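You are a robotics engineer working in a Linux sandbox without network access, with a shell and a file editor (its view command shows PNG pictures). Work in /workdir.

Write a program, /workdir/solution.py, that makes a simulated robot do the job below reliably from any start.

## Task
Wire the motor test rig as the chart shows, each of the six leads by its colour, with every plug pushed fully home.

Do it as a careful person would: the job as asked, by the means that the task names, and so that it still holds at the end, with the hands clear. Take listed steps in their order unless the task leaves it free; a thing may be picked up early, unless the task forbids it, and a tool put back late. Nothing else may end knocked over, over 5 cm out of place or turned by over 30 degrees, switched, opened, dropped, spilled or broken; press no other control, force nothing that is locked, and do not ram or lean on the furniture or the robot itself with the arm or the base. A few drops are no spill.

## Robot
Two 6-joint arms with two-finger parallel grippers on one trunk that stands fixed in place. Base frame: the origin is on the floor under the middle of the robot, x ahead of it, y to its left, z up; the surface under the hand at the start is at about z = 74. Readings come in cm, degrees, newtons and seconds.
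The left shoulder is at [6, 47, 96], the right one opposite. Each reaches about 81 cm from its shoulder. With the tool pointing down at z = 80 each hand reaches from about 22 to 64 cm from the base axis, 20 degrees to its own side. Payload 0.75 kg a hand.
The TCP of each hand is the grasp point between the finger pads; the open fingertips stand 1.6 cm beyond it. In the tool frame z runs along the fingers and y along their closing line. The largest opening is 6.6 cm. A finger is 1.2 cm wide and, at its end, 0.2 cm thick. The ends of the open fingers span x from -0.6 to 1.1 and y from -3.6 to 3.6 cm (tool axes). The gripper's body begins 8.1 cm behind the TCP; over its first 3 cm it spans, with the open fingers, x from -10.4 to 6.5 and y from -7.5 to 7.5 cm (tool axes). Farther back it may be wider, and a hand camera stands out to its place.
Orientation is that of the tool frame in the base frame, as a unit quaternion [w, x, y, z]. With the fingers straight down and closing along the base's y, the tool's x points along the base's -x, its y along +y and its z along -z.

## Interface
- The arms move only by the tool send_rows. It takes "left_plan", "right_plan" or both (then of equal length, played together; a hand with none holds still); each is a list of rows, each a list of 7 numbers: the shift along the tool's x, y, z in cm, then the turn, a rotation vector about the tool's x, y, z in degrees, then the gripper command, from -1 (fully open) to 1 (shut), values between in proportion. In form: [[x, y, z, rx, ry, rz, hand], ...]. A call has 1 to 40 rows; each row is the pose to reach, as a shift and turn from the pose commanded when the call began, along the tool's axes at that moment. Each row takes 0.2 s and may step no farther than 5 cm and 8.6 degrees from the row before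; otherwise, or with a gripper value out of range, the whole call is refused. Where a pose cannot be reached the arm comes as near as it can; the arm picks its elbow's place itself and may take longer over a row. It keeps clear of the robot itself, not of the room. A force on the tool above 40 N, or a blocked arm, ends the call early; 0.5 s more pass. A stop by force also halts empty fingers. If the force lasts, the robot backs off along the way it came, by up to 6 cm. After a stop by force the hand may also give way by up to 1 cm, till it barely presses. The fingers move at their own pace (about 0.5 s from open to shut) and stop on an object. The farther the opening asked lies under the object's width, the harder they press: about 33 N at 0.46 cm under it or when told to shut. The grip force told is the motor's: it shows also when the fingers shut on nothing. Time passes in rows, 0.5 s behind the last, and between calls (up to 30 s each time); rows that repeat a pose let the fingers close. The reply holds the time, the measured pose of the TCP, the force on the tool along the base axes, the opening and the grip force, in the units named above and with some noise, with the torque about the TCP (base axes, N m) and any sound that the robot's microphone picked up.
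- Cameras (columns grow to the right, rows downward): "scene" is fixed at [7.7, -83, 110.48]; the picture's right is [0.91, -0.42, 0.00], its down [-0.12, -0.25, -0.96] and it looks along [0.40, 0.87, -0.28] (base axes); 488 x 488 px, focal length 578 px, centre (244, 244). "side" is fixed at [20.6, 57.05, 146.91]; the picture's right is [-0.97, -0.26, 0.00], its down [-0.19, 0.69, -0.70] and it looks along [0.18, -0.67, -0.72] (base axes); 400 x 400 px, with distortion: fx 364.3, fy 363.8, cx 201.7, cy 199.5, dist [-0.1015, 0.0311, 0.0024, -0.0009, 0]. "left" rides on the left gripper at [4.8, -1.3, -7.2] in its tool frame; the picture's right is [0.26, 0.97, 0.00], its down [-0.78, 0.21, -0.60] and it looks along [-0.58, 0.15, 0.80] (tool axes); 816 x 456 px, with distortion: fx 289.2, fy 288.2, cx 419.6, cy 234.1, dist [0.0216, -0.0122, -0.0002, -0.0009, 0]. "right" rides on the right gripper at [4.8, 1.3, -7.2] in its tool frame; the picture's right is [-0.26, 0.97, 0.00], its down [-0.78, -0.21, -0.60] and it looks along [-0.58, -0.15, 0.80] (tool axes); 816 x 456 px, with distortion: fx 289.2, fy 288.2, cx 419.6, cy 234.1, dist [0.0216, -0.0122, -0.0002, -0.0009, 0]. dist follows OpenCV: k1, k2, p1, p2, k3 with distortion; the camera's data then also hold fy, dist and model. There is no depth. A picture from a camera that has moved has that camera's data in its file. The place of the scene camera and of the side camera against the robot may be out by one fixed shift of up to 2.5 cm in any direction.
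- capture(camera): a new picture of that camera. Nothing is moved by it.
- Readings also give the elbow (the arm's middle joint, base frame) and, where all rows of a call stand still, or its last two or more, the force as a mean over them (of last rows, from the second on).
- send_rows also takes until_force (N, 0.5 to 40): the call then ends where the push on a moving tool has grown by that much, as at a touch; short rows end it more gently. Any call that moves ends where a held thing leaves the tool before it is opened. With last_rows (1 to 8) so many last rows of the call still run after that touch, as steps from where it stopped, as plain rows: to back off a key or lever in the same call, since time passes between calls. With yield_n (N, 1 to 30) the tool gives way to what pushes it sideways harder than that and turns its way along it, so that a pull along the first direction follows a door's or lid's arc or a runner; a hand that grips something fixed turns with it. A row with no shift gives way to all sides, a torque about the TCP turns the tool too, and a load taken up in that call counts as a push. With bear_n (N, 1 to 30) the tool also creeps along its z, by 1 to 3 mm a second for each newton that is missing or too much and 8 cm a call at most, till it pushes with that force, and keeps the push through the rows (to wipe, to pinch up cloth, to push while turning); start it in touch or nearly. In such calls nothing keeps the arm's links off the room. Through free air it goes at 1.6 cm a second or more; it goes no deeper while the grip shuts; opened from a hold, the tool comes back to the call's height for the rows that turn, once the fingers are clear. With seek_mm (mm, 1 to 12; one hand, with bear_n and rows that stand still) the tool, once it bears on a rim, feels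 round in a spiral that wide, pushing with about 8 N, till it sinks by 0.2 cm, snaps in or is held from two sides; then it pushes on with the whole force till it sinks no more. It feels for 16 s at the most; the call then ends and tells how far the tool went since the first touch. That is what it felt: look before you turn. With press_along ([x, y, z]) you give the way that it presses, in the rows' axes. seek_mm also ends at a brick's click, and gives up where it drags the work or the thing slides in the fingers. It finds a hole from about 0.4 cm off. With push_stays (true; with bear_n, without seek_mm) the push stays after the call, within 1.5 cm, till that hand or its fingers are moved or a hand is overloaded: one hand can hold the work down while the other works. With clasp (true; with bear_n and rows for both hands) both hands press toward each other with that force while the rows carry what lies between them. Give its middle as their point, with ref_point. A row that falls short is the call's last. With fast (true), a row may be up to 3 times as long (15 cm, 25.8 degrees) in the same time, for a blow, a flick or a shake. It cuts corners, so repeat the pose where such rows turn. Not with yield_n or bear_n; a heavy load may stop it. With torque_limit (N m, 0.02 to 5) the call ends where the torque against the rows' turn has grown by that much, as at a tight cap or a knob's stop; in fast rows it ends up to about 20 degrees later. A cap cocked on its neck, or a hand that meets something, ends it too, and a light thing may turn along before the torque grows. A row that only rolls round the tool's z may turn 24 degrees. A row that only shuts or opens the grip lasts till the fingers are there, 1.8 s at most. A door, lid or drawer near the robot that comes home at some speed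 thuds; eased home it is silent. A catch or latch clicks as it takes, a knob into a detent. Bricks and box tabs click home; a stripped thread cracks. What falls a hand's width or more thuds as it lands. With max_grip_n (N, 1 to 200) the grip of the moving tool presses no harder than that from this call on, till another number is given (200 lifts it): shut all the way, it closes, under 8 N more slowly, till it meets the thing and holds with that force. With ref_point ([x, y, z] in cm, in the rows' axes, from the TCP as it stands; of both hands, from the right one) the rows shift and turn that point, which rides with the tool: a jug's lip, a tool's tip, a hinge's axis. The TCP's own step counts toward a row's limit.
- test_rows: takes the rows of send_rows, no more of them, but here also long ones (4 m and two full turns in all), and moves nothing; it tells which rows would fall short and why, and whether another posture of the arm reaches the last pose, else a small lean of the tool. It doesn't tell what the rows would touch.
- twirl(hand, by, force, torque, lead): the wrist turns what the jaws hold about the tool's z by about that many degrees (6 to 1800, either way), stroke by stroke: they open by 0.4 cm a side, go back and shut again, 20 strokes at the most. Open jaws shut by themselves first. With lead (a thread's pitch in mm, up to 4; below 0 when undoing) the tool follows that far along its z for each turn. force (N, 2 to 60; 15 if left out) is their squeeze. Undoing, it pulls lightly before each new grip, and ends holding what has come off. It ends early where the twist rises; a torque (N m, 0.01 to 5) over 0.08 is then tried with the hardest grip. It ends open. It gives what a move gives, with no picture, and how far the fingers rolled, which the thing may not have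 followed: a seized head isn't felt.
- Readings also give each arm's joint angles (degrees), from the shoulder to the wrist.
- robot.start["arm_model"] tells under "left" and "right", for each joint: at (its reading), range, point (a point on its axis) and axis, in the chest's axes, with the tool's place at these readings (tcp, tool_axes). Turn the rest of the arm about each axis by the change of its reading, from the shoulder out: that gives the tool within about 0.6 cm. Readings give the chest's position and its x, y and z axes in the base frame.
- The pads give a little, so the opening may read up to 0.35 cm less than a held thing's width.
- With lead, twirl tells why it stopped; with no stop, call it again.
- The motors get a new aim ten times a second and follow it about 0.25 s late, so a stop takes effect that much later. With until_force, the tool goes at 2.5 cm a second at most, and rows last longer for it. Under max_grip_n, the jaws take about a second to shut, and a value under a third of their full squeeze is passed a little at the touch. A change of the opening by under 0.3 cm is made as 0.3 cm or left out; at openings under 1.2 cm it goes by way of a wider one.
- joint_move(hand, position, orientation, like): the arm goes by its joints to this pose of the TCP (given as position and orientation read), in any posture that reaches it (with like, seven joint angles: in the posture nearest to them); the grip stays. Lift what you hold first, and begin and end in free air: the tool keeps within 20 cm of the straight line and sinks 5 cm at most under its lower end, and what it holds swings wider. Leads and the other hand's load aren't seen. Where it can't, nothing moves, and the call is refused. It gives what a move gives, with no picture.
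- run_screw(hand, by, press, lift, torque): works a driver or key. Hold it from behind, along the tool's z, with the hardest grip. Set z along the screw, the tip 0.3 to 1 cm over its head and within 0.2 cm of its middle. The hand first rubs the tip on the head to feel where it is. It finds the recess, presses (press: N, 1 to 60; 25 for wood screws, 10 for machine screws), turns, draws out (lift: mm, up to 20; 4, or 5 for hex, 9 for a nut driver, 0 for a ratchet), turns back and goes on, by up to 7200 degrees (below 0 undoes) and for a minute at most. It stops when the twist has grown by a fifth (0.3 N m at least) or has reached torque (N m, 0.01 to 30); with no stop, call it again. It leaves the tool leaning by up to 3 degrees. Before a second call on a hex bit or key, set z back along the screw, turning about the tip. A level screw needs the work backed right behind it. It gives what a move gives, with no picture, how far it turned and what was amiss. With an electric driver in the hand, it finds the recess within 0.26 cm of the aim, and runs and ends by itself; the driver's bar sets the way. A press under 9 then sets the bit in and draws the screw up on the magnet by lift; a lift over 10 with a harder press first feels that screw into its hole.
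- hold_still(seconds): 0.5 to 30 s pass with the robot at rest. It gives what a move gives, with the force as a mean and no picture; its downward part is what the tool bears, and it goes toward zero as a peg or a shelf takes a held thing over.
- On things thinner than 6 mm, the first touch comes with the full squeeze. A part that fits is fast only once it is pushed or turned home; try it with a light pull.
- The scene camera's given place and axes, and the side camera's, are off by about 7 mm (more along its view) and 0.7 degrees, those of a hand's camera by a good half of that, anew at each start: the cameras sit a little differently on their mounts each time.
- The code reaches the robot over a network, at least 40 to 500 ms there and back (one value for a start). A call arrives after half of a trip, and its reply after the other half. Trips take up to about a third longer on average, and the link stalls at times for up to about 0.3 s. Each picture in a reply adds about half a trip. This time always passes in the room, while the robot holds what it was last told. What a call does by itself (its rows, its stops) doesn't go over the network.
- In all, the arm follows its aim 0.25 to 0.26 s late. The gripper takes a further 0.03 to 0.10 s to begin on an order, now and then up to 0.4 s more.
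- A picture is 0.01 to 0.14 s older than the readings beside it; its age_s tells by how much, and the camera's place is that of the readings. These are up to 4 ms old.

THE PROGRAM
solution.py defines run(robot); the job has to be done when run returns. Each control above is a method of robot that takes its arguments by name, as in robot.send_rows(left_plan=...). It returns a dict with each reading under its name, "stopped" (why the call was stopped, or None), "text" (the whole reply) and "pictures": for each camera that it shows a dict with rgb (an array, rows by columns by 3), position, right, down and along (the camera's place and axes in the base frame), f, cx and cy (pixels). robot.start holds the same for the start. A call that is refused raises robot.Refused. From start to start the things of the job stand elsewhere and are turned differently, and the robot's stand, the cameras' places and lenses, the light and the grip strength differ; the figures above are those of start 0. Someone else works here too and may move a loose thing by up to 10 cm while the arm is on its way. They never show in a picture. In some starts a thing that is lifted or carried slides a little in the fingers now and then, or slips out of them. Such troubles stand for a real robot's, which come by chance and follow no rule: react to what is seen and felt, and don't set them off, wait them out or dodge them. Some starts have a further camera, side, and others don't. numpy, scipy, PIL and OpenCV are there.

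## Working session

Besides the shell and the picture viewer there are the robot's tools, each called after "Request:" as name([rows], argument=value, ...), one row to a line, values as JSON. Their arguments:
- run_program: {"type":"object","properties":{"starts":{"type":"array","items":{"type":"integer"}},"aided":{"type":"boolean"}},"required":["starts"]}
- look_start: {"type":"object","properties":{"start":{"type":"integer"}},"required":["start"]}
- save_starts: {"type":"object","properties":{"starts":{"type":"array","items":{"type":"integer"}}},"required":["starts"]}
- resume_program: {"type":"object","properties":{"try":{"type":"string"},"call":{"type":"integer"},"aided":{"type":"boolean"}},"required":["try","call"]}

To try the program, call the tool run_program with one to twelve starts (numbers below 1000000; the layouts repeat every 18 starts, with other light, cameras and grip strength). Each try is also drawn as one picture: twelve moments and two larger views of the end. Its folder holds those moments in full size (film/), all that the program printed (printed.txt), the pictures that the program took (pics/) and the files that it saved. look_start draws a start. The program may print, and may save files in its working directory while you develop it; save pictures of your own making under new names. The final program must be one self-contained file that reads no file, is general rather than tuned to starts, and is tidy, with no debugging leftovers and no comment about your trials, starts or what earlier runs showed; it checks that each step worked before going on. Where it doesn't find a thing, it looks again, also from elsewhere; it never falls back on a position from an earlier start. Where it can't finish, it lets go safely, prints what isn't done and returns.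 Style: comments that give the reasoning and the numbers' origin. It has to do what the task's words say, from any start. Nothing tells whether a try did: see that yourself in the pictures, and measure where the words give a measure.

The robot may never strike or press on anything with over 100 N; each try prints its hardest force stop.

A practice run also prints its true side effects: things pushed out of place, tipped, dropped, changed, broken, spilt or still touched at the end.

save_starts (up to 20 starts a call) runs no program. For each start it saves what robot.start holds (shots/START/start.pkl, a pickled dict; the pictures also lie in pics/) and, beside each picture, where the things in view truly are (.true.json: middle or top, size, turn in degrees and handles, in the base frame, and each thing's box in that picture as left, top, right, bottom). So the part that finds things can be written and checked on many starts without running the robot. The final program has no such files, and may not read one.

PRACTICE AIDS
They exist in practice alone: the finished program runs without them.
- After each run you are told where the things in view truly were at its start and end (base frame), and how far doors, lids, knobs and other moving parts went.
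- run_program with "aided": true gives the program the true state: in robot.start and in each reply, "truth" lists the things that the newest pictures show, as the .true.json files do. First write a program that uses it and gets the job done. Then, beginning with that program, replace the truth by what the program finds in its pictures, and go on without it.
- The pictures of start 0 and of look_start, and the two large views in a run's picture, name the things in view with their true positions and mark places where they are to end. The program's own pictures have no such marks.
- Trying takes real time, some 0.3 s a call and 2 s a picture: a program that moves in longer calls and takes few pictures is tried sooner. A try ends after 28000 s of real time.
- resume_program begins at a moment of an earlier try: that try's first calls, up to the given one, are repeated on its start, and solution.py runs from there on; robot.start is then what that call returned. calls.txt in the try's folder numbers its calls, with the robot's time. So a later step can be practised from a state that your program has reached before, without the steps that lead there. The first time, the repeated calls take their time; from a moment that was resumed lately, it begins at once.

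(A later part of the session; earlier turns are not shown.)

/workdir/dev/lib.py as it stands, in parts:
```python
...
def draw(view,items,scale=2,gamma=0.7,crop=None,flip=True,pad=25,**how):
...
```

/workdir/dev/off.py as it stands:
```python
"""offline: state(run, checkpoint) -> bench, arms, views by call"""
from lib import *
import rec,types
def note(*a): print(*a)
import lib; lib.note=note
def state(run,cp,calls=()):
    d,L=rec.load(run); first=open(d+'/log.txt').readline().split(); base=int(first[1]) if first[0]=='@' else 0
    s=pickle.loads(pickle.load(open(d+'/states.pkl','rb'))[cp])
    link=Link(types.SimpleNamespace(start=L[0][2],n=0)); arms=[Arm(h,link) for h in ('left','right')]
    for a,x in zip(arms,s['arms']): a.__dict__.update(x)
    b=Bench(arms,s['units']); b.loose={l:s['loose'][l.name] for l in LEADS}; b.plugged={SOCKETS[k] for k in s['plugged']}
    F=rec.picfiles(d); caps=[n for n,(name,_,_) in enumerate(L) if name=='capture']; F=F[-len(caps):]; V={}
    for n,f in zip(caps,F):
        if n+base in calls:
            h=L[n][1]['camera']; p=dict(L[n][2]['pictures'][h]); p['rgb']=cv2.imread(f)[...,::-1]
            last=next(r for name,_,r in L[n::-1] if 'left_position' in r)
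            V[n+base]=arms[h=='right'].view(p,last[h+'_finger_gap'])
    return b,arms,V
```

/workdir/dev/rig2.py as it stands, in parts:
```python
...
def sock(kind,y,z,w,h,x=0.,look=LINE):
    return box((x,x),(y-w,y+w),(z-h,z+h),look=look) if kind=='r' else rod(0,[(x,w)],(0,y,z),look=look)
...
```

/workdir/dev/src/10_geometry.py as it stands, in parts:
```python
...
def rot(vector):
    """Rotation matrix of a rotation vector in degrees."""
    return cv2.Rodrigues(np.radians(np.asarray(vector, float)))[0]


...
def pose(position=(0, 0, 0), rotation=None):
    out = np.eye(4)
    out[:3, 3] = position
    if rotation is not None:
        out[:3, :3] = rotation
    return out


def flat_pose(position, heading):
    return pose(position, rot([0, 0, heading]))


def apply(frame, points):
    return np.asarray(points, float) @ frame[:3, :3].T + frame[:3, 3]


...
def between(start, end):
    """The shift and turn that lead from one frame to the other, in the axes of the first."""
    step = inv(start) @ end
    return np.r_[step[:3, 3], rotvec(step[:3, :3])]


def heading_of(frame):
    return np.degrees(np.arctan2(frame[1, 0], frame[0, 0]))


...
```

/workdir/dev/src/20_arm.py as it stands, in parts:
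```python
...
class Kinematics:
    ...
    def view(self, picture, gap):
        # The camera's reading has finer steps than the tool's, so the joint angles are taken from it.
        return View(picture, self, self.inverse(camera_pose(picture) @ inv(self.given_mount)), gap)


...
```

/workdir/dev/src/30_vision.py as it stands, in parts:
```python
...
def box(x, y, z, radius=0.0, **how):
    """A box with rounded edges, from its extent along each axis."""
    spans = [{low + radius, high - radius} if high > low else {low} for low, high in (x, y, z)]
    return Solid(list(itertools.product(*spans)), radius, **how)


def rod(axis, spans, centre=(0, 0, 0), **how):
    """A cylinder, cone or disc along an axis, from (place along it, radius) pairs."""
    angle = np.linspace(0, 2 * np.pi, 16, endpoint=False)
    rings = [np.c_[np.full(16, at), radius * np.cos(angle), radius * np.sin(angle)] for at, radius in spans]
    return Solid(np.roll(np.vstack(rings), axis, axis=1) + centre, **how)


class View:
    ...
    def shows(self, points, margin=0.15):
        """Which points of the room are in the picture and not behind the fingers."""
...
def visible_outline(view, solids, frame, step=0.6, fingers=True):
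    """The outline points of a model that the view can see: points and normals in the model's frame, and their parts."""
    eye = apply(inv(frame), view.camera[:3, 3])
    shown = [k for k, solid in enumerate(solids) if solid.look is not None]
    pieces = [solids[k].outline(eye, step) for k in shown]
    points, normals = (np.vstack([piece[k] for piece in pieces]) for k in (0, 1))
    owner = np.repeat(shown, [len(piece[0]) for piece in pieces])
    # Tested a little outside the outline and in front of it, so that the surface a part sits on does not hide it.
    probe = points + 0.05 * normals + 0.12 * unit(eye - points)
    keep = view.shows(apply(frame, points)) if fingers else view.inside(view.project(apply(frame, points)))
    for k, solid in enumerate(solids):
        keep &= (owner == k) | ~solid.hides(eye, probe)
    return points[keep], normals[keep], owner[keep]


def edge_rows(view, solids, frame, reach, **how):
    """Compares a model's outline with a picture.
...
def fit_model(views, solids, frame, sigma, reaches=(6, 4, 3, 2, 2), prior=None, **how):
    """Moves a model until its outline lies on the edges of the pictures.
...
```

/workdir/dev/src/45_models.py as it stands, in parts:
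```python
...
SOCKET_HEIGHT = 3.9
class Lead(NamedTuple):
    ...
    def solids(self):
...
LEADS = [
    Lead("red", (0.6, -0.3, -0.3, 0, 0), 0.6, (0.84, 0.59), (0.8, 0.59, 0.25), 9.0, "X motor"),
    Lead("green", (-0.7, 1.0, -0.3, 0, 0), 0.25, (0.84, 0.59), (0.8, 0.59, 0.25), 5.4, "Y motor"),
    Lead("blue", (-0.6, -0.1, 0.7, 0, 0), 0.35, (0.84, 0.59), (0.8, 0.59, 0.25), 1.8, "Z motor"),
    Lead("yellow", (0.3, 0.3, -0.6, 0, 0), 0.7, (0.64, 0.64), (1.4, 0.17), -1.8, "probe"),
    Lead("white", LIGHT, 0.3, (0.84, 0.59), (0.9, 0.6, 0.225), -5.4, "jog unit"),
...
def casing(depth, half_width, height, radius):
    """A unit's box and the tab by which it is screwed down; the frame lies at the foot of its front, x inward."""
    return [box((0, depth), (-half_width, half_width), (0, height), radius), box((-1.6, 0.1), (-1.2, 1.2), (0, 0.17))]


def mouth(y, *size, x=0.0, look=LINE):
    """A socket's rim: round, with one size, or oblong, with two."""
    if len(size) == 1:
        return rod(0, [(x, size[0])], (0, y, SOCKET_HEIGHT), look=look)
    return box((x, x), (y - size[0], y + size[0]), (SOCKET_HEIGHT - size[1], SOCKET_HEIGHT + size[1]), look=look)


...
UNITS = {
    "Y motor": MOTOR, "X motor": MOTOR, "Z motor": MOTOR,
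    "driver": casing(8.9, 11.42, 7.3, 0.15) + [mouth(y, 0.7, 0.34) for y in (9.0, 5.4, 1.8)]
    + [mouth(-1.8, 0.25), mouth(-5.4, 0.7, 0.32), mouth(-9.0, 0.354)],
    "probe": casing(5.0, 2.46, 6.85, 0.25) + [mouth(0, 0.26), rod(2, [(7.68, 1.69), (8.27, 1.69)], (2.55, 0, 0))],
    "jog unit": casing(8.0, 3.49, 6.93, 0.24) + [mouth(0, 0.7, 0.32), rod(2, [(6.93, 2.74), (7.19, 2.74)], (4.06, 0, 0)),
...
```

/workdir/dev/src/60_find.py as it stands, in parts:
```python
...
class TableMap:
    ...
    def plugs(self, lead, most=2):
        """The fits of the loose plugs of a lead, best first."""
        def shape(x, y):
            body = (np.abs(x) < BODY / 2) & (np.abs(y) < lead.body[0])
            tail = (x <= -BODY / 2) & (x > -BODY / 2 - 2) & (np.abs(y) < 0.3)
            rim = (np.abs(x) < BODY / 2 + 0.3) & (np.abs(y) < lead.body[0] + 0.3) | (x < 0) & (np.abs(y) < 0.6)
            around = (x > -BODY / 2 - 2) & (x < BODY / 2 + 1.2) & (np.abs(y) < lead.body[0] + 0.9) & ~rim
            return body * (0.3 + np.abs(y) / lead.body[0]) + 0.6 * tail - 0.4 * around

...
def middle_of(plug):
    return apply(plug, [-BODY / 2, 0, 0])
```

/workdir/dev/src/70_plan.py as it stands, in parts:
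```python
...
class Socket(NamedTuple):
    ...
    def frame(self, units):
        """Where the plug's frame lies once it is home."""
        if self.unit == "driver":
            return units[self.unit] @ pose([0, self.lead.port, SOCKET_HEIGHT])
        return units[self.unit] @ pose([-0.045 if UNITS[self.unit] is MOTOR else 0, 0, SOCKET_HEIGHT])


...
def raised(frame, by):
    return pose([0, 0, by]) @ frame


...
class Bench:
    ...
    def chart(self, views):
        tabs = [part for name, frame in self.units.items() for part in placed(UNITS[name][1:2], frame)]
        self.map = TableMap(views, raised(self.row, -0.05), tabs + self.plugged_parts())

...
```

View /workdir/v/a.png

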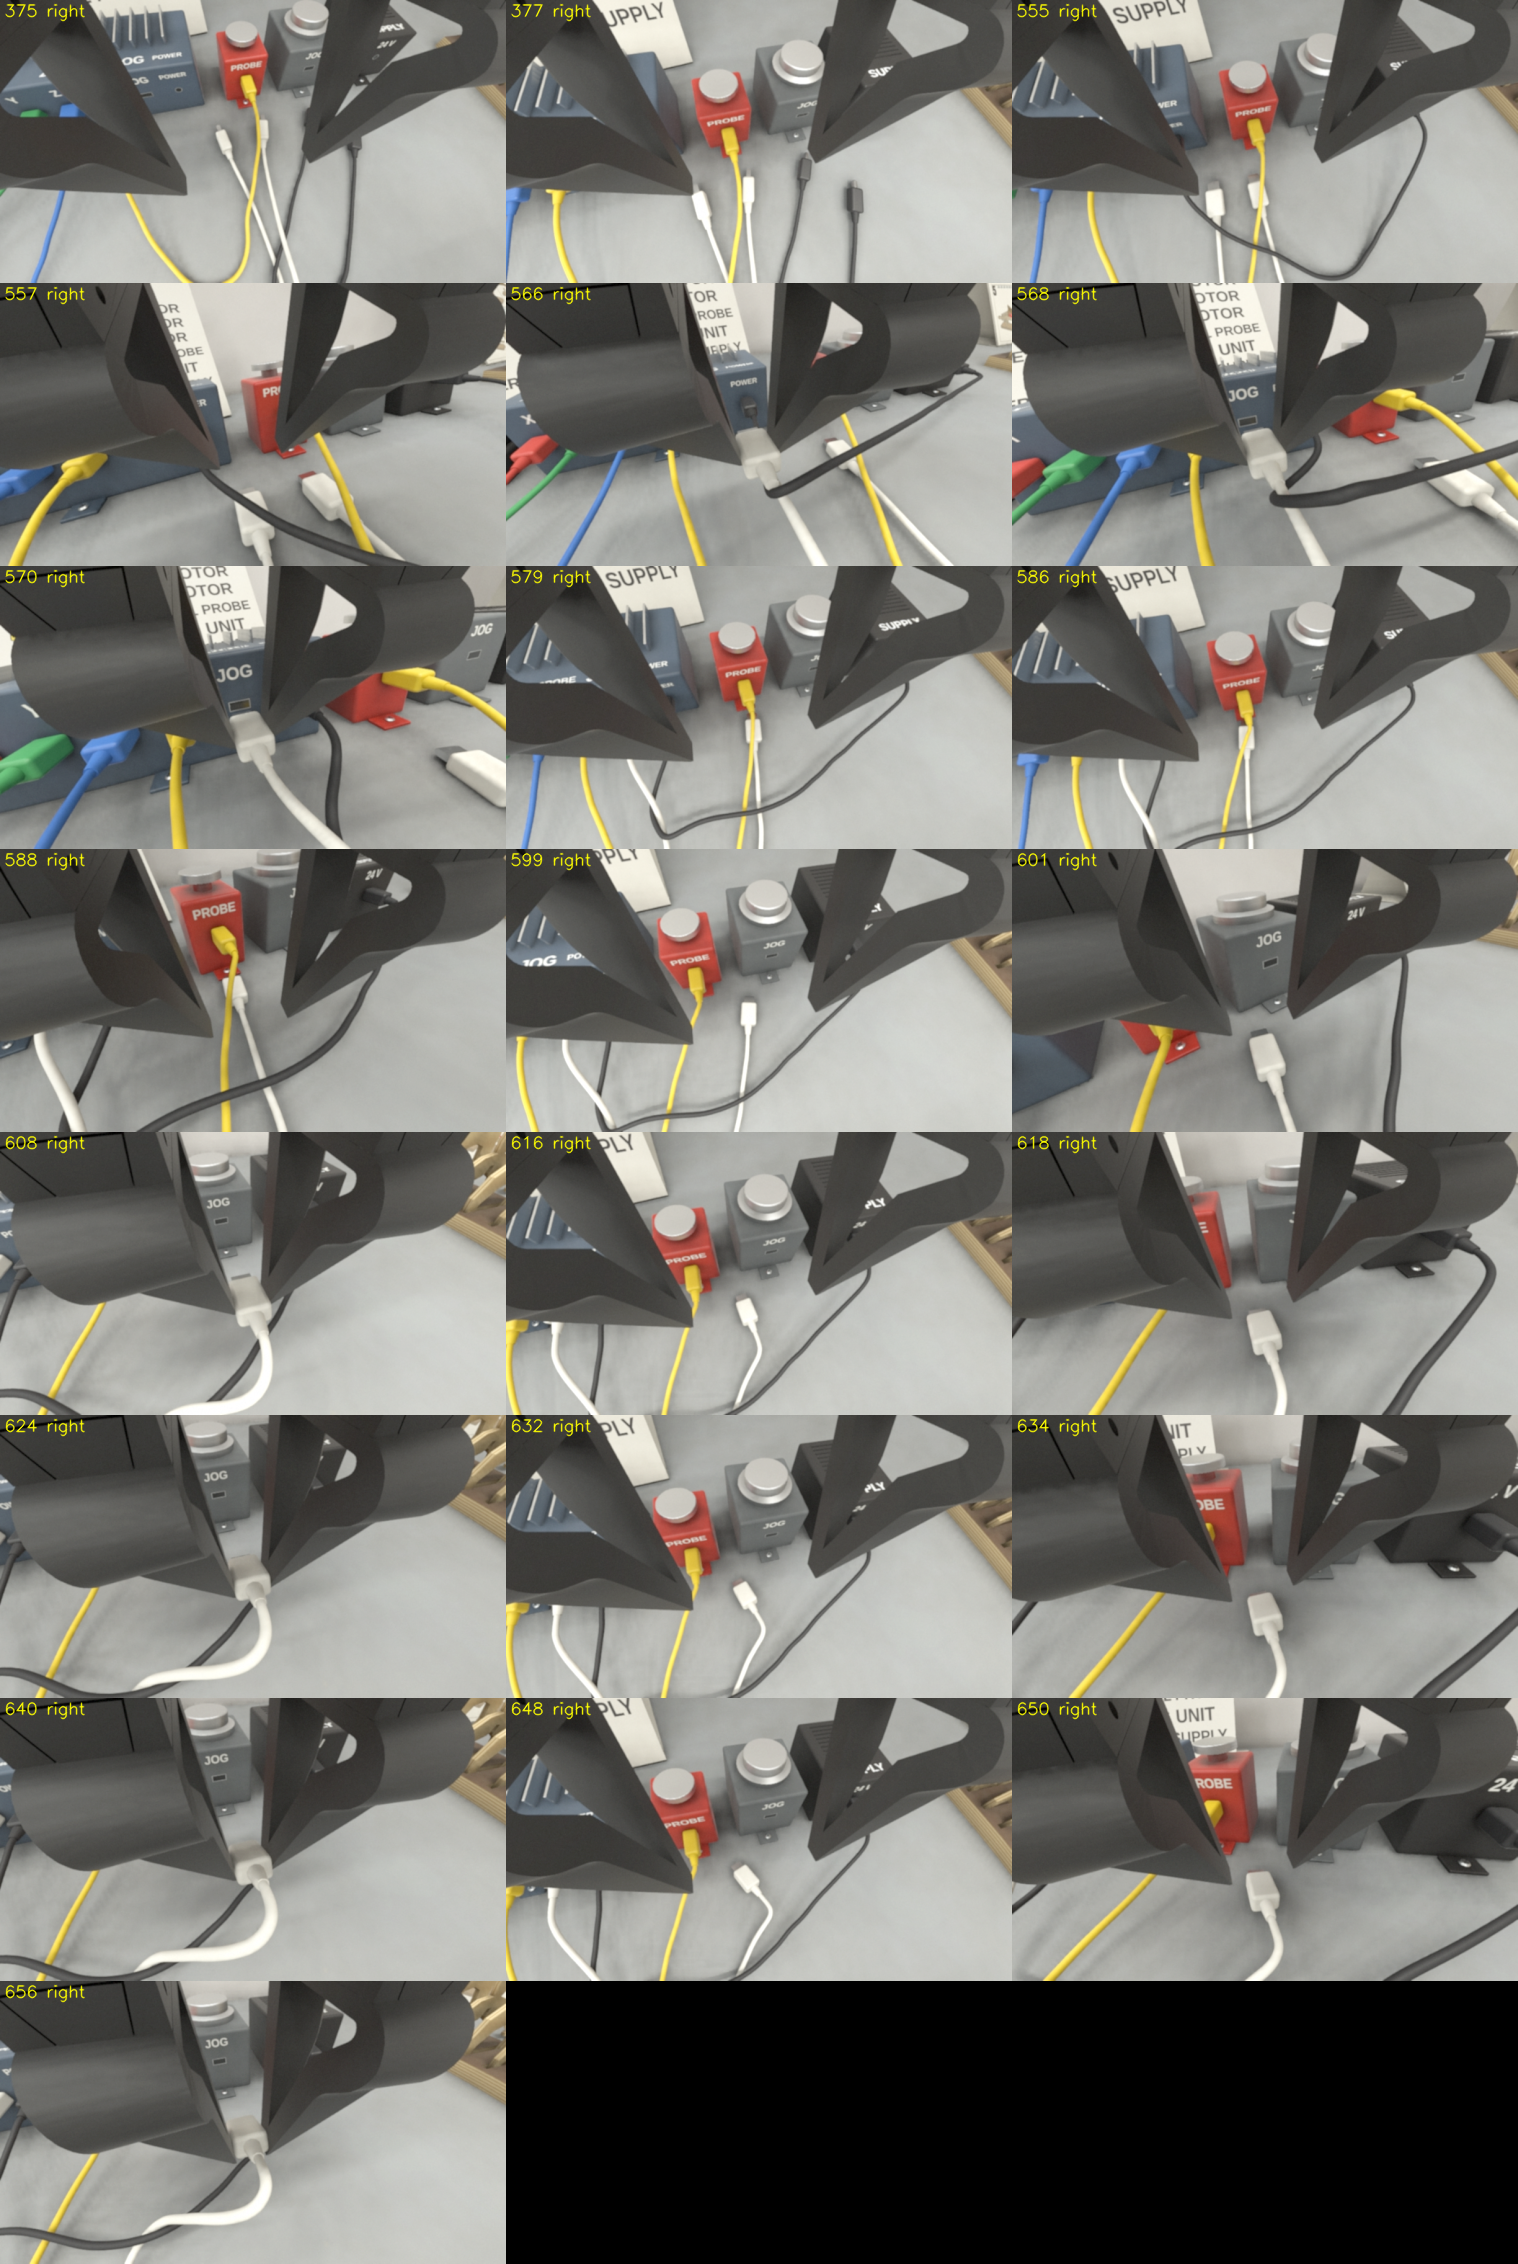

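View /workdir/v/b.png

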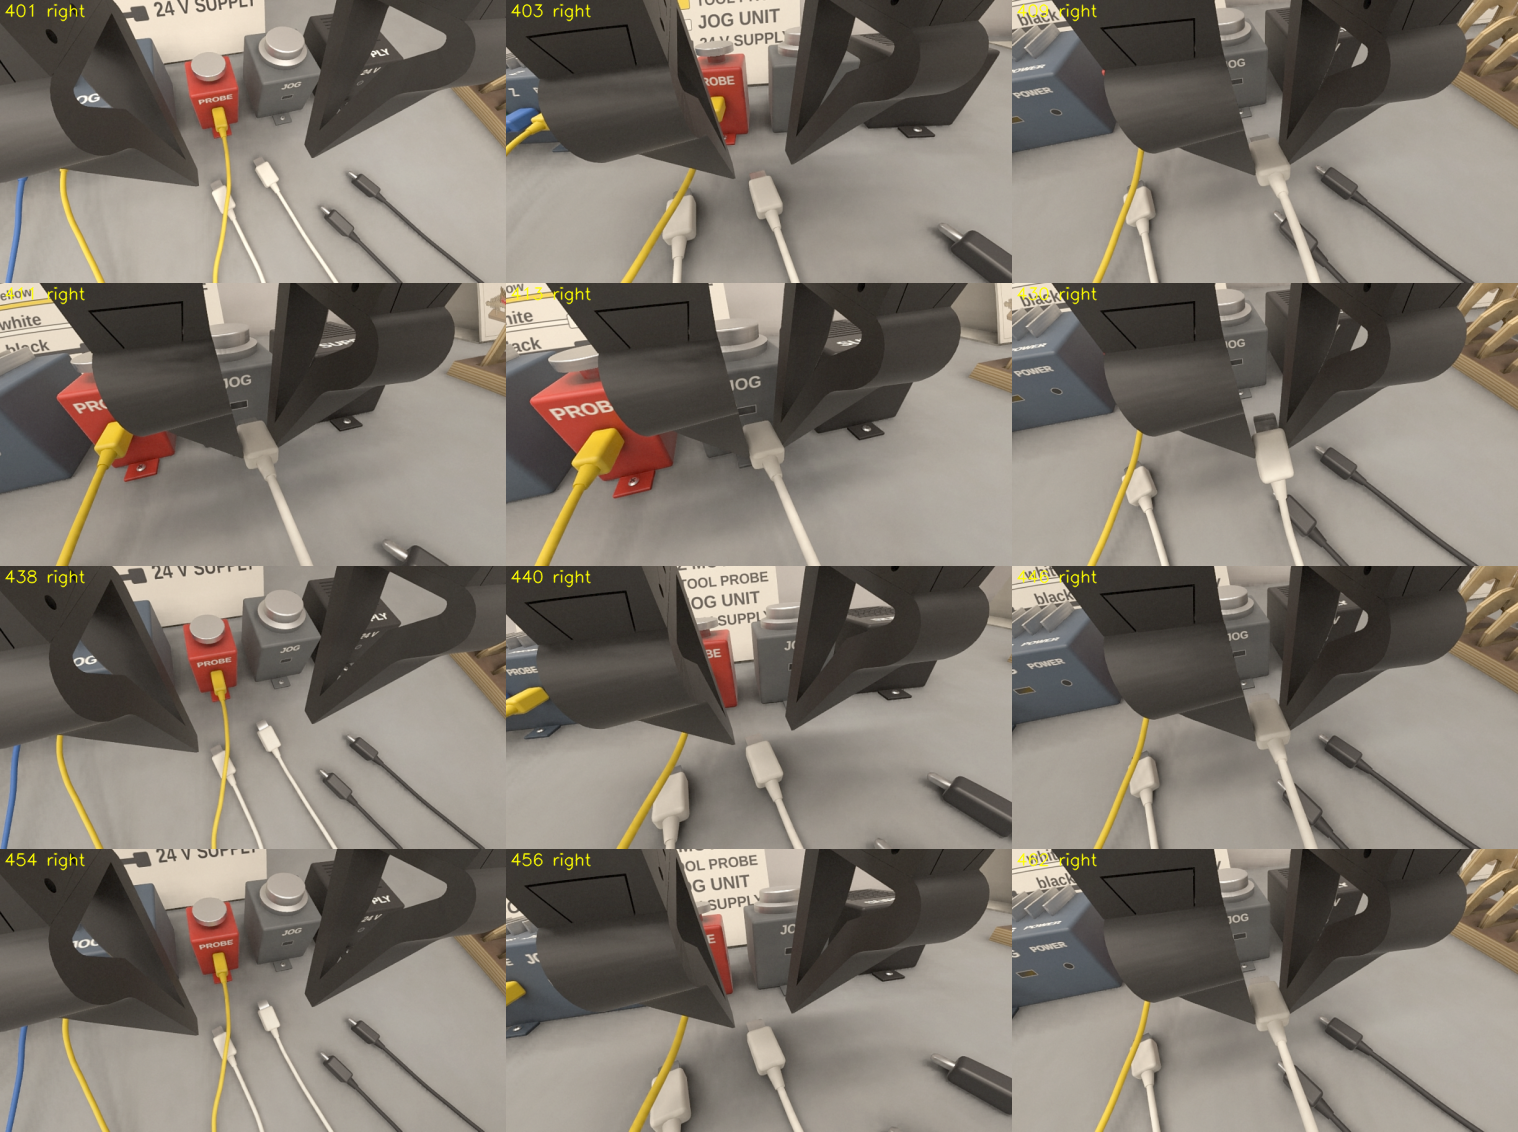

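```bash
cd /workdir/dev; cat > st1.py <<'E'
import glob,re,sys,numpy as np,collections
np.set_printoptions(precision=2,suppress=True,linewidth=170)
f=lambda l:[float(x) for x in re.findall(r'-?\d+\.?\d*(?:e-?\d+)?',l)]
D=collections.defaultdict(list)
for p in sorted(sum((glob.glob(f'/workdir/runs/{a}_*/log.txt') for a in sys.argv[1:]),[])):
    cur=None
    for l in open(p):
        t=l.strip()
        if '->' in t: cur=t.split(' right')[0].split(' left')[0]; w=t
        elif t.startswith('socket'): sock=f(t)
        elif t.startswith('in hand all'): ih=f(t)
        elif t.startswith('aim'): rec=[]
        elif t.startswith('stroke'): st=f(t)
        elif t.startswith('press'):
            v=f(t); rec.append(v)
            if v[0]==0: D[cur].append((p.split('/')[-2][4:],v[1]>0.65,st[1:3],rec[0][1:4],v[1:4],sock[0],sock[2:5],ih[0]))
for k,v in sorted(D.items()):
    ok=[x for x in v if x[1]]
    print(f'{k:18s}',len(ok),'/',len(v),'at8',np.mean([x[3] for x in ok],0),'end',np.mean([x[4] for x in ok],0),np.std([x[4] for x in ok],0),'sock',np.mean([x[5] for x in ok]).round(2),np.mean([x[6] for x in ok],0))
    for x in v:
        if not x[1]: print('      miss',x)
E
python st1.py 015
```

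```text
black -> driver    6 / 6 at8 [ 0.51  0.03 -0.01] end [ 1.01  0.03 -0.03] [0.08 0.04 0.04] sock 0.82 [-0.01  0.    0.08]
black -> supply    6 / 6 at8 [ 0.48  0.03 -0.03] end [ 0.94  0.02 -0.02] [0.05 0.02 0.03] sock 0.96 [0.07 0.02 0.07]
blue -> Z motor    6 / 6 at8 [ 0.37  0.07 -0.04] end [ 0.99  0.04 -0.04] [0.05 0.05 0.03] sock 0.85 [-0.01 -0.02  0.02]
blue -> driver     6 / 6 at8 [ 0.46  0.01 -0.01] end [ 0.9  -0.01  0.01] [0.08 0.04 0.05] sock 0.86 [0.01 0.01 0.06]
green -> Y motor   6 / 8 at8 [ 0.45  0.03 -0.01] end [ 0.96  0.01 -0.02] [0.04 0.04 0.02] sock 0.82 [-0.01  0.01  0.03]
      miss ('start24', False, [-0.03, 0.03], [0.22, 0.03, 0.05], [0.44, 0.02, -0.11], 0.83, [-0.02, -0.03, 0.06], 0.67)
      miss ('start24', False, [0.01, 0.04], [0.3, 0.03, 0.21], [0.35, 0.06, -0.07], 0.83, [-0.02, -0.03, 0.06], 0.67)
green -> driver    6 / 7 at8 [ 0.44 -0.04  0.03] end [ 0.94 -0.01  0.02] [0.06 0.03 0.03] sock 0.82 [-0.01  0.05  0.03]
      miss ('start27', False, [-0.0, 0.03], [0.32, 0.11, 0.01], [0.55, -0.09, -0.64], 0.89, [0.01, 0.06, 0.05], 0.71)
red -> X motor     6 / 8 at8 [ 0.39  0.06 -0.04] end [ 0.95  0.04 -0.03] [0.06 0.03 0.03] sock 0.82 [-0.01 -0.01  0.02]
      miss ('start24', False, [0.01, 0.04], [0.29, 0.0, 0.09], [0.37, -0.04, -0.22], 0.86, [-0.0, -0.03, 0.04], 0.58)
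      miss ('start24', False, [-0.02, 0.03], [0.38, 0.23, -0.21], [0.41, 0.11, -0.27], 0.86, [-0.0, -0.03, 0.04], 0.58)
red -> driver      5 / 5 at8 [ 0.44 -0.01 -0.04] end [ 0.94  0.01 -0.01] [0.08 0.03 0.06] sock 0.89 [-0.06  0.06  0.07]
white -> driver    4 / 4 at8 [ 0.41  0.01 -0.01] end [ 0.89 -0.    0.  ] [0.05 0.02 0.02] sock 0.77 [ 0.03 -0.01  0.05]
white -> jog unit  5 / 7 at8 [ 0.35  0.03 -0.04] end [0.97 0.02 0.04] [0.27 0.03 0.03] sock 0.64 [0.07 0.02 0.03]
      miss ('start31', False, [0.01, -0.02], [0.08, 0.01, -0.11], [0.41, 0.02, -0.35], 0.59, [0.08, 0.09, -0.05], 0.63)
      miss ('start31', False, [-0.04, -0.02], [0.31, 0.01, -0.28], [0.36, 0.03, -0.41], 0.58, [0.11, 0.07, -0.05], 0.61)
yellow -> driver   5 / 5 at8 [ 0.81 -0.01  0.08] end [1.48 0.   0.05] [0.06 0.01 0.02] sock 0.88 [0.06 0.03 0.03]
yellow -> probe    6 / 6 at8 [0.7  0.01 0.01] end [ 1.52 -0.   -0.01] [0.03 0.01 0.02] sock 0.82 [-0.01 -0.    0.08]
```

```bash
cd /workdir/dev; export OMP_NUM_THREADS=1; cat > jg1.py <<'E'
from off import *
b,arms,V=state('015_start31',399,(401,409,411,413))
ims=[]
for c in (401,411,413):
    v=V[c]; fr=b.units['jog unit']
    fit=fit_model([v],UNITS['jog unit'],fr,[0.2,0.2,0.15,0.4,0.4,0.5],(8,5,3,2,2)); print(c,fit.share,between(fr,fit.frame))
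    ims.append(draw(v,[(UNITS['jog unit'],fit.frame)],scale=4,crop='auto',pad=12))
H=max(i.shape[0] for i in ims); cv2.imwrite('/workdir/v/a.png',np.hstack([cv2.copyMakeBorder(i,0,H-i.shape[0],0,4,0) for i in ims]))
E
python jg1.py
```

```text
401 0.778157285165136 [0.01 0.07 0.04 0.05 0.2  0.08]
411 0.5344169107367523 [ 0.08  0.09 -0.03  0.12  0.02 -0.09]
413 0.49071192162616695 [ 0.02  0.08  0.04  0.03  0.09 -0.13]
```

View /workdir/v/a.png

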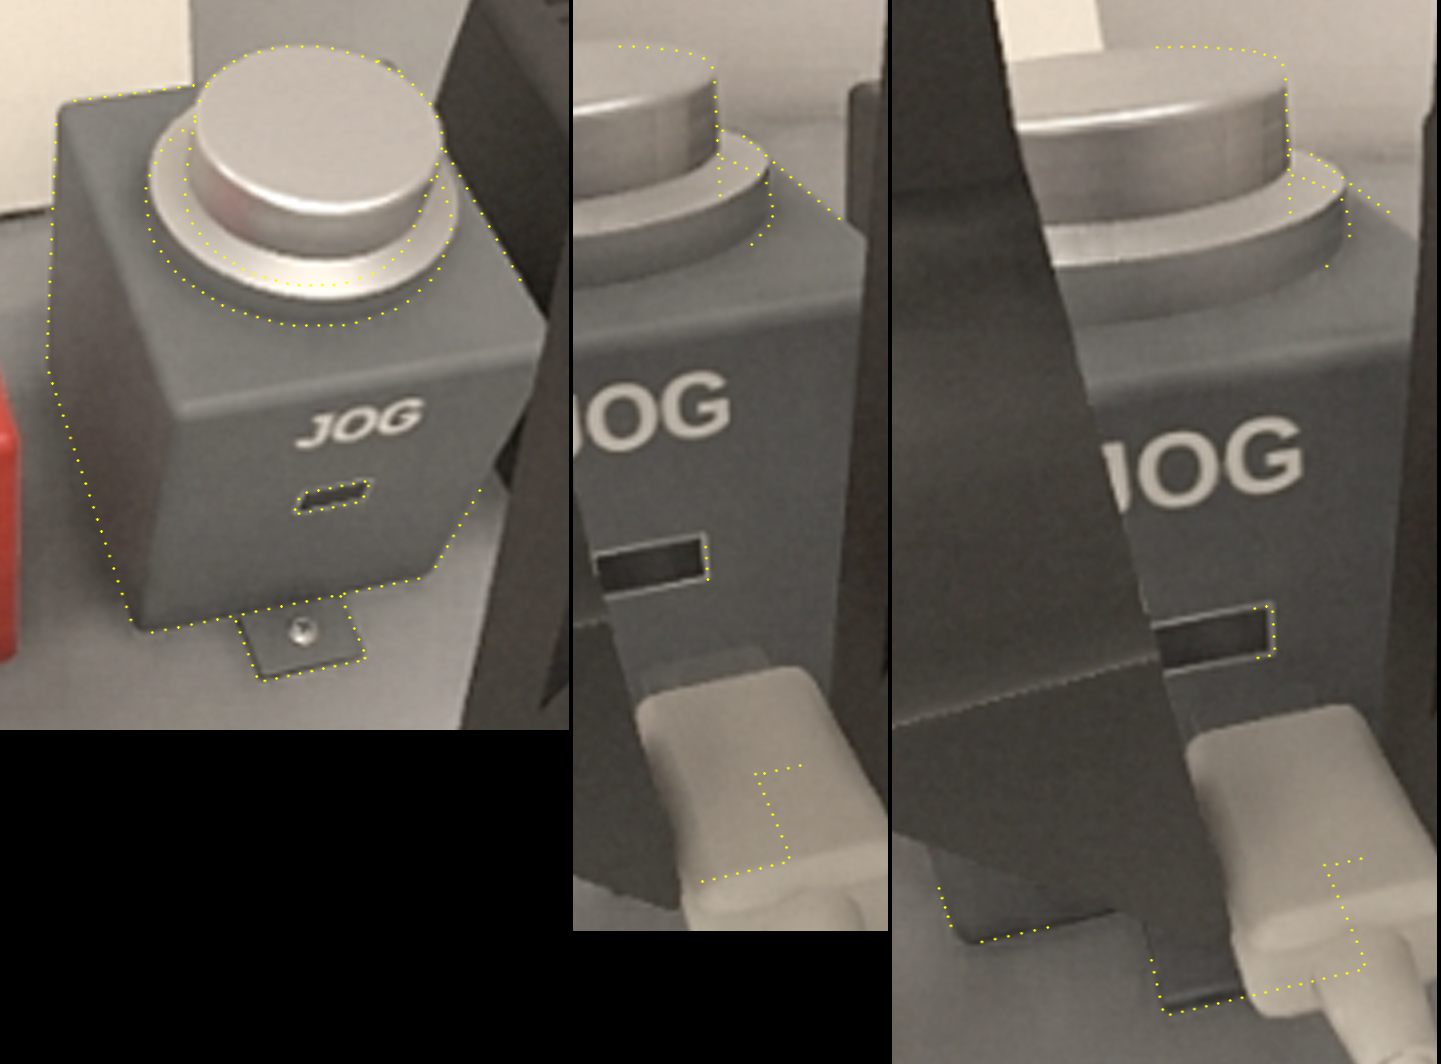

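```bash
cd /workdir/dev; export OMP_NUM_THREADS=1; cat > tl1.py <<'E'
from off import *
W=LEADS[4]; ims=[]
for run,cp,calls,k in (('015_start31',399,(401,403),0),('015_start31',435,(438,440),1),('015_start31',451,(454,456),1),('015_start24',613,(616,618),0),('015_start24',629,(632,634),0),('015_start24',645,(648,650),0)):
    b,arms,V=state(run,cp,calls); vs=list(V.values()); b.chart(vs[:1])
    P=[f.frame for f in b.map.plugs(W,2)]; p=min(P,key=lambda f:norm(f[:2,3]-apply(vs[1].tool,[0,0,0])[:2]))
    out=[]
    for t in (0,-15,15,-30,30):
        st=raised(flat_pose([*middle_of(p)[:2],b.table+0.6],heading_of(p)),0.02*abs(t))@pose(rotation=rot([0,t,0]))@pose([1.3,0,0])
        f=[fit_model(v,W.solids(),st,[0.5,0.5,0.3,8,10,8],(12,8,5,3,2)) for v in (vs,vs[1:],vs[:1])]
        out.append(f); 
    print(run,calls,'was',round(np.degrees(-np.arcsin(p[2,0]))))
    for j,n in enumerate(('both','hover','over')): print('   ',n,[(round(f[j].share,2),round(np.degrees(-np.arcsin(f[j].frame[2,0]))),round(middle_of(f[j].frame)[2]-b.table,2)) for f in out])
    best=max((f[0] for f in out),key=lambda f:f.share); ims.append(draw(vs[1],[(W.solids(),best.frame)],scale=3,crop='auto',pad=15))
H=max(i.shape[0] for i in ims); cv2.imwrite('/workdir/v/a.png',np.hstack([cv2.copyMakeBorder(i,0,H-i.shape[0],0,4,0) for i in ims]))
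E
python tl1.py
```

```text
015_start31 (401, 403) was 0
    both [(0.87, 2, np.float64(0.78)), (0.79, -8, np.float64(0.68)), (0.88, 4, np.float64(0.81)), (0.63, -29, np.float64(0.76)), (0.49, 29, np.float64(1.22))]
    hover [(0.88, 2, np.float64(0.76)), (0.74, -10, np.float64(0.64)), (0.89, 6, np.float64(0.88)), (0.53, -32, np.float64(0.88)), (0.52, 29, np.float64(1.06))]
    over [(0.93, 0, np.float64(0.56)), (0.82, -10, np.float64(0.91)), (0.94, 4, np.float64(0.61)), (0.75, -23, np.float64(1.24)), (0.81, 20, np.float64(1.04))]
015_start31 (438, 440) was 0
    both [(0.82, -10, np.float64(1.0)), (0.82, -12, np.float64(1.01)), (0.55, 5, np.float64(0.97)), (0.77, -17, np.float64(1.0)), (0.56, 12, np.float64(1.11))]
    hover [(0.8, -9, np.float64(1.02)), (0.81, -11, np.float64(1.01)), (0.5, 8, np.float64(0.98)), (0.72, -21, np.float64(1.02)), (0.46, 29, np.float64(1.22))]
    over [(0.66, 1, np.float64(0.72)), (0.86, -12, np.float64(0.93)), (0.71, 14, np.float64(0.93)), (0.81, -20, np.float64(1.27)), (0.69, 20, np.float64(1.06))]
015_start31 (454, 456) was 0
    both [(0.82, -9, np.float64(1.05)), (0.82, -10, np.float64(1.05)), (0.6, 11, np.float64(1.2)), (0.79, -16, np.float64(1.03)), (0.58, 16, np.float64(1.16))]
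    hover [(0.87, -10, np.float64(1.0)), (0.87, -10, np.float64(1.02)), (0.53, 9, np.float64(0.98)), (0.76, -20, np.float64(1.03)), (0.39, 29, np.float64(1.21))]
    over [(0.68, 0, np.float64(0.67)), (0.77, -12, np.float64(0.94)), (0.72, 13, np.float64(0.88)), (0.79, -20, np.float64(1.28)), (0.66, 24, np.float64(1.12))]
015_start24 (616, 618) was 1
    both [(0.8, 15, np.float64(0.99)), (0.58, -14, np.float64(0.71)), (0.81, 15, np.float64(1.0)), (0.53, -24, np.float64(1.12)), (0.76, 22, np.float64(1.15))]
    hover [(0.74, 15, np.float64(1.04)), (0.47, -22, np.float64(0.43)), (0.73, 16, np.float64(1.07)), (0.4, -32, np.float64(1.07)), (0.59, 25, np.float64(1.07))]
    over [(0.83, 3, np.float64(0.71)), (0.68, -17, np.float64(0.83)), (0.92, 17, np.float64(0.97)), (0.7, -25, np.float64(1.28)), (0.9, 20, np.float64(1.08))]
015_start24 (632, 634) was 1
    both [(0.65, 5, np.float64(0.87)), (0.52, -12, np.float64(0.76)), (0.75, 21, np.float64(1.18)), (0.43, -26, np.float64(1.26)), (0.62, 29, np.float64(1.19))]
    hover [(0.61, 13, np.float64(0.92)), (0.47, -11, np.float64(1.0)), (0.69, 20, np.float64(1.16)), (0.33, -33, np.float64(1.08)), (0.56, 29, np.float64(1.28))]
    over [(0.8, 4, np.float64(0.72)), (0.63, -15, np.float64(0.88)), (0.88, 20, np.float64(0.99)), (0.65, -27, np.float64(1.24)), (0.86, 23, np.float64(1.13))]
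015_start24 (648, 650) was 2
    both [(0.77, 13, np.float64(1.06)), (0.57, -4, np.float64(0.85)), (0.77, 13, np.float64(1.07)), (0.48, -29, np.float64(1.02)), (0.62, 24, np.float64(1.13))]
    hover [(0.75, 13, np.float64(1.09)), (0.49, -5, np.float64(1.12)), (0.75, 13, np.float64(1.1)), (0.34, -35, np.float64(0.97)), (0.6, 25, np.float64(1.42))]
    over [(0.83, 7, np.float64(0.87)), (0.64, -10, np.float64(1.1)), (0.88, 18, np.float64(1.07)), (0.69, -24, np.float64(1.37)), (0.9, 22, np.float64(1.22))]
```

View /workdir/v/a.png

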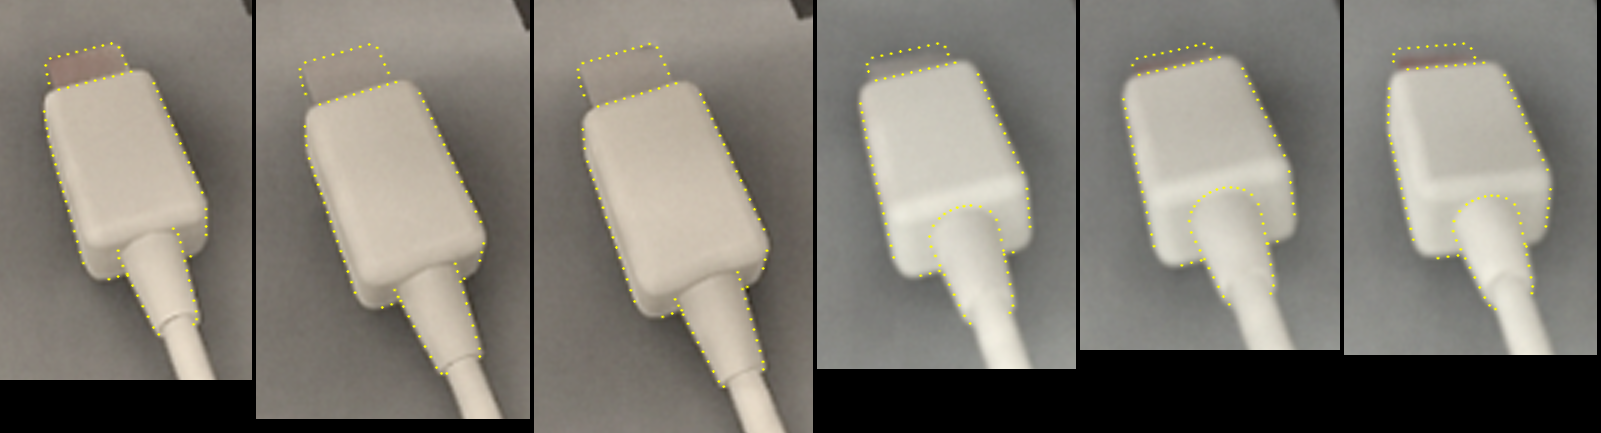

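```bash
cd /workdir/dev; rm -rf src_old3; cp -r src src_old3; python - <<'E'
import re
def sub(f,a,b,n=1):
    s=open(f).read(); assert s.count(a)>=1,(f,a); open(f,'w').write(s.replace(a,b) if n==0 else s.replace(a,b,n))
# ---- vision: the finger mask's margin for outlines
sub('src/30_vision.py','keep = view.shows(apply(frame, points)) if fingers','keep = view.shows(apply(frame, points), 0.05) if fingers')
# ---- models
sub('src/45_models.py','''    """A socket's rim: round, with one size, or oblong, with two."""
    if len(size) == 1:
        return rod(0, [(x, size[0])], (0, y, SOCKET_HEIGHT), look=look)
    return box((x, x), (y - size[0], y + size[0]), (SOCKET_HEIGHT - size[1], SOCKET_HEIGHT + size[1]), look=look)''',
'''    """A socket's rim: round, with one size, or oblong, with two. It is what is aimed at, so it counts threefold."""
    if len(size) == 1:
        return rod(0, [(x, size[0])], (0, y, SOCKET_HEIGHT), look=look, weight=3)
    return box((x, x), (y - size[0], y + size[0]), (SOCKET_HEIGHT - size[1], SOCKET_HEIGHT + size[1]), look=look, weight=3)''')
E
cat > jg2.py <<'E'
from off import *
from scipy.optimize import minimize
import glob,re
S=[]
for run in ('015_start31','015_start22','015_start27','015_start21'):
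    L=open(f'/workdir/runs/{run}/log.txt').read().split('\n'); cp=None
    for i,l in enumerate(L):
        if l.startswith('@'): cp=int(l.split()[1])
        if l.startswith('white -> jog'):
            b,arms,V=state(run,cp,range(cp,cp+18)); S.append((b,list(V.values())[:5])); break
def model(p):
    r1,z1,r2,z2,x=p
    return casing(8.0,3.49,6.93,0.24)+[mouth(0,0.7,0.32),rod(2,[(6.93,r1),(z1,r1)],(x,0,0)),rod(2,[(z1,r2),(z2,r2)],(x,0,0))]
F=[[fit_model([v],model([2.74,7.19,2.07,8.69,4.06])[:3],b.units['jog unit'],[0.2,0.2,0.15,0.4,0.4,0.5],(8,5,3,2,2)).frame for v in vs] for b,vs in S]
def score(p,reach=3):
    t=0
    for (b,vs),fs in zip(S,F):
        for v,f in zip(vs,fs):
            m,o,w,own=edge_rows(v,model(p),f,reach); k=own>=3
            if k.sum(): t+=np.sum(w[k]*np.exp(-0.5*(o[k]/1.2)**2))/max(k.sum(),30)
    return -t
for z1 in (7.19,7.4,7.55,7.7):
    r=minimize(score,[2.74,z1,2.07,8.69,4.06],method='Nelder-Mead',options=dict(maxfev=120,initial_simplex=np.array([2.74,z1,2.07,8.69,4.06])+np.vstack([np.zeros(5),0.1*np.eye(5)]))); print(z1,score([2.74,z1,2.07,8.69,4.06]),r.x,r.fun)
E
export OMP_NUM_THREADS=1; time python jg2.py
```

```text
7.19 -7.580122446779558 [2.73 7.28 2.12 8.68 4.02] -8.320755225468519
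7.4 -7.978085825506126 [2.72 7.63 2.11 8.68 4.05] -9.786079724672176
7.55 -9.18229160518412 [2.73 7.62 2.11 8.67 4.06] -9.790914554364429
7.7 -8.991087101291555 [2.72 7.72 2.12 8.68 4.03] -9.800804685041012
real	0m44.638s
user	0m38.625s
sys	0m0.326s
```

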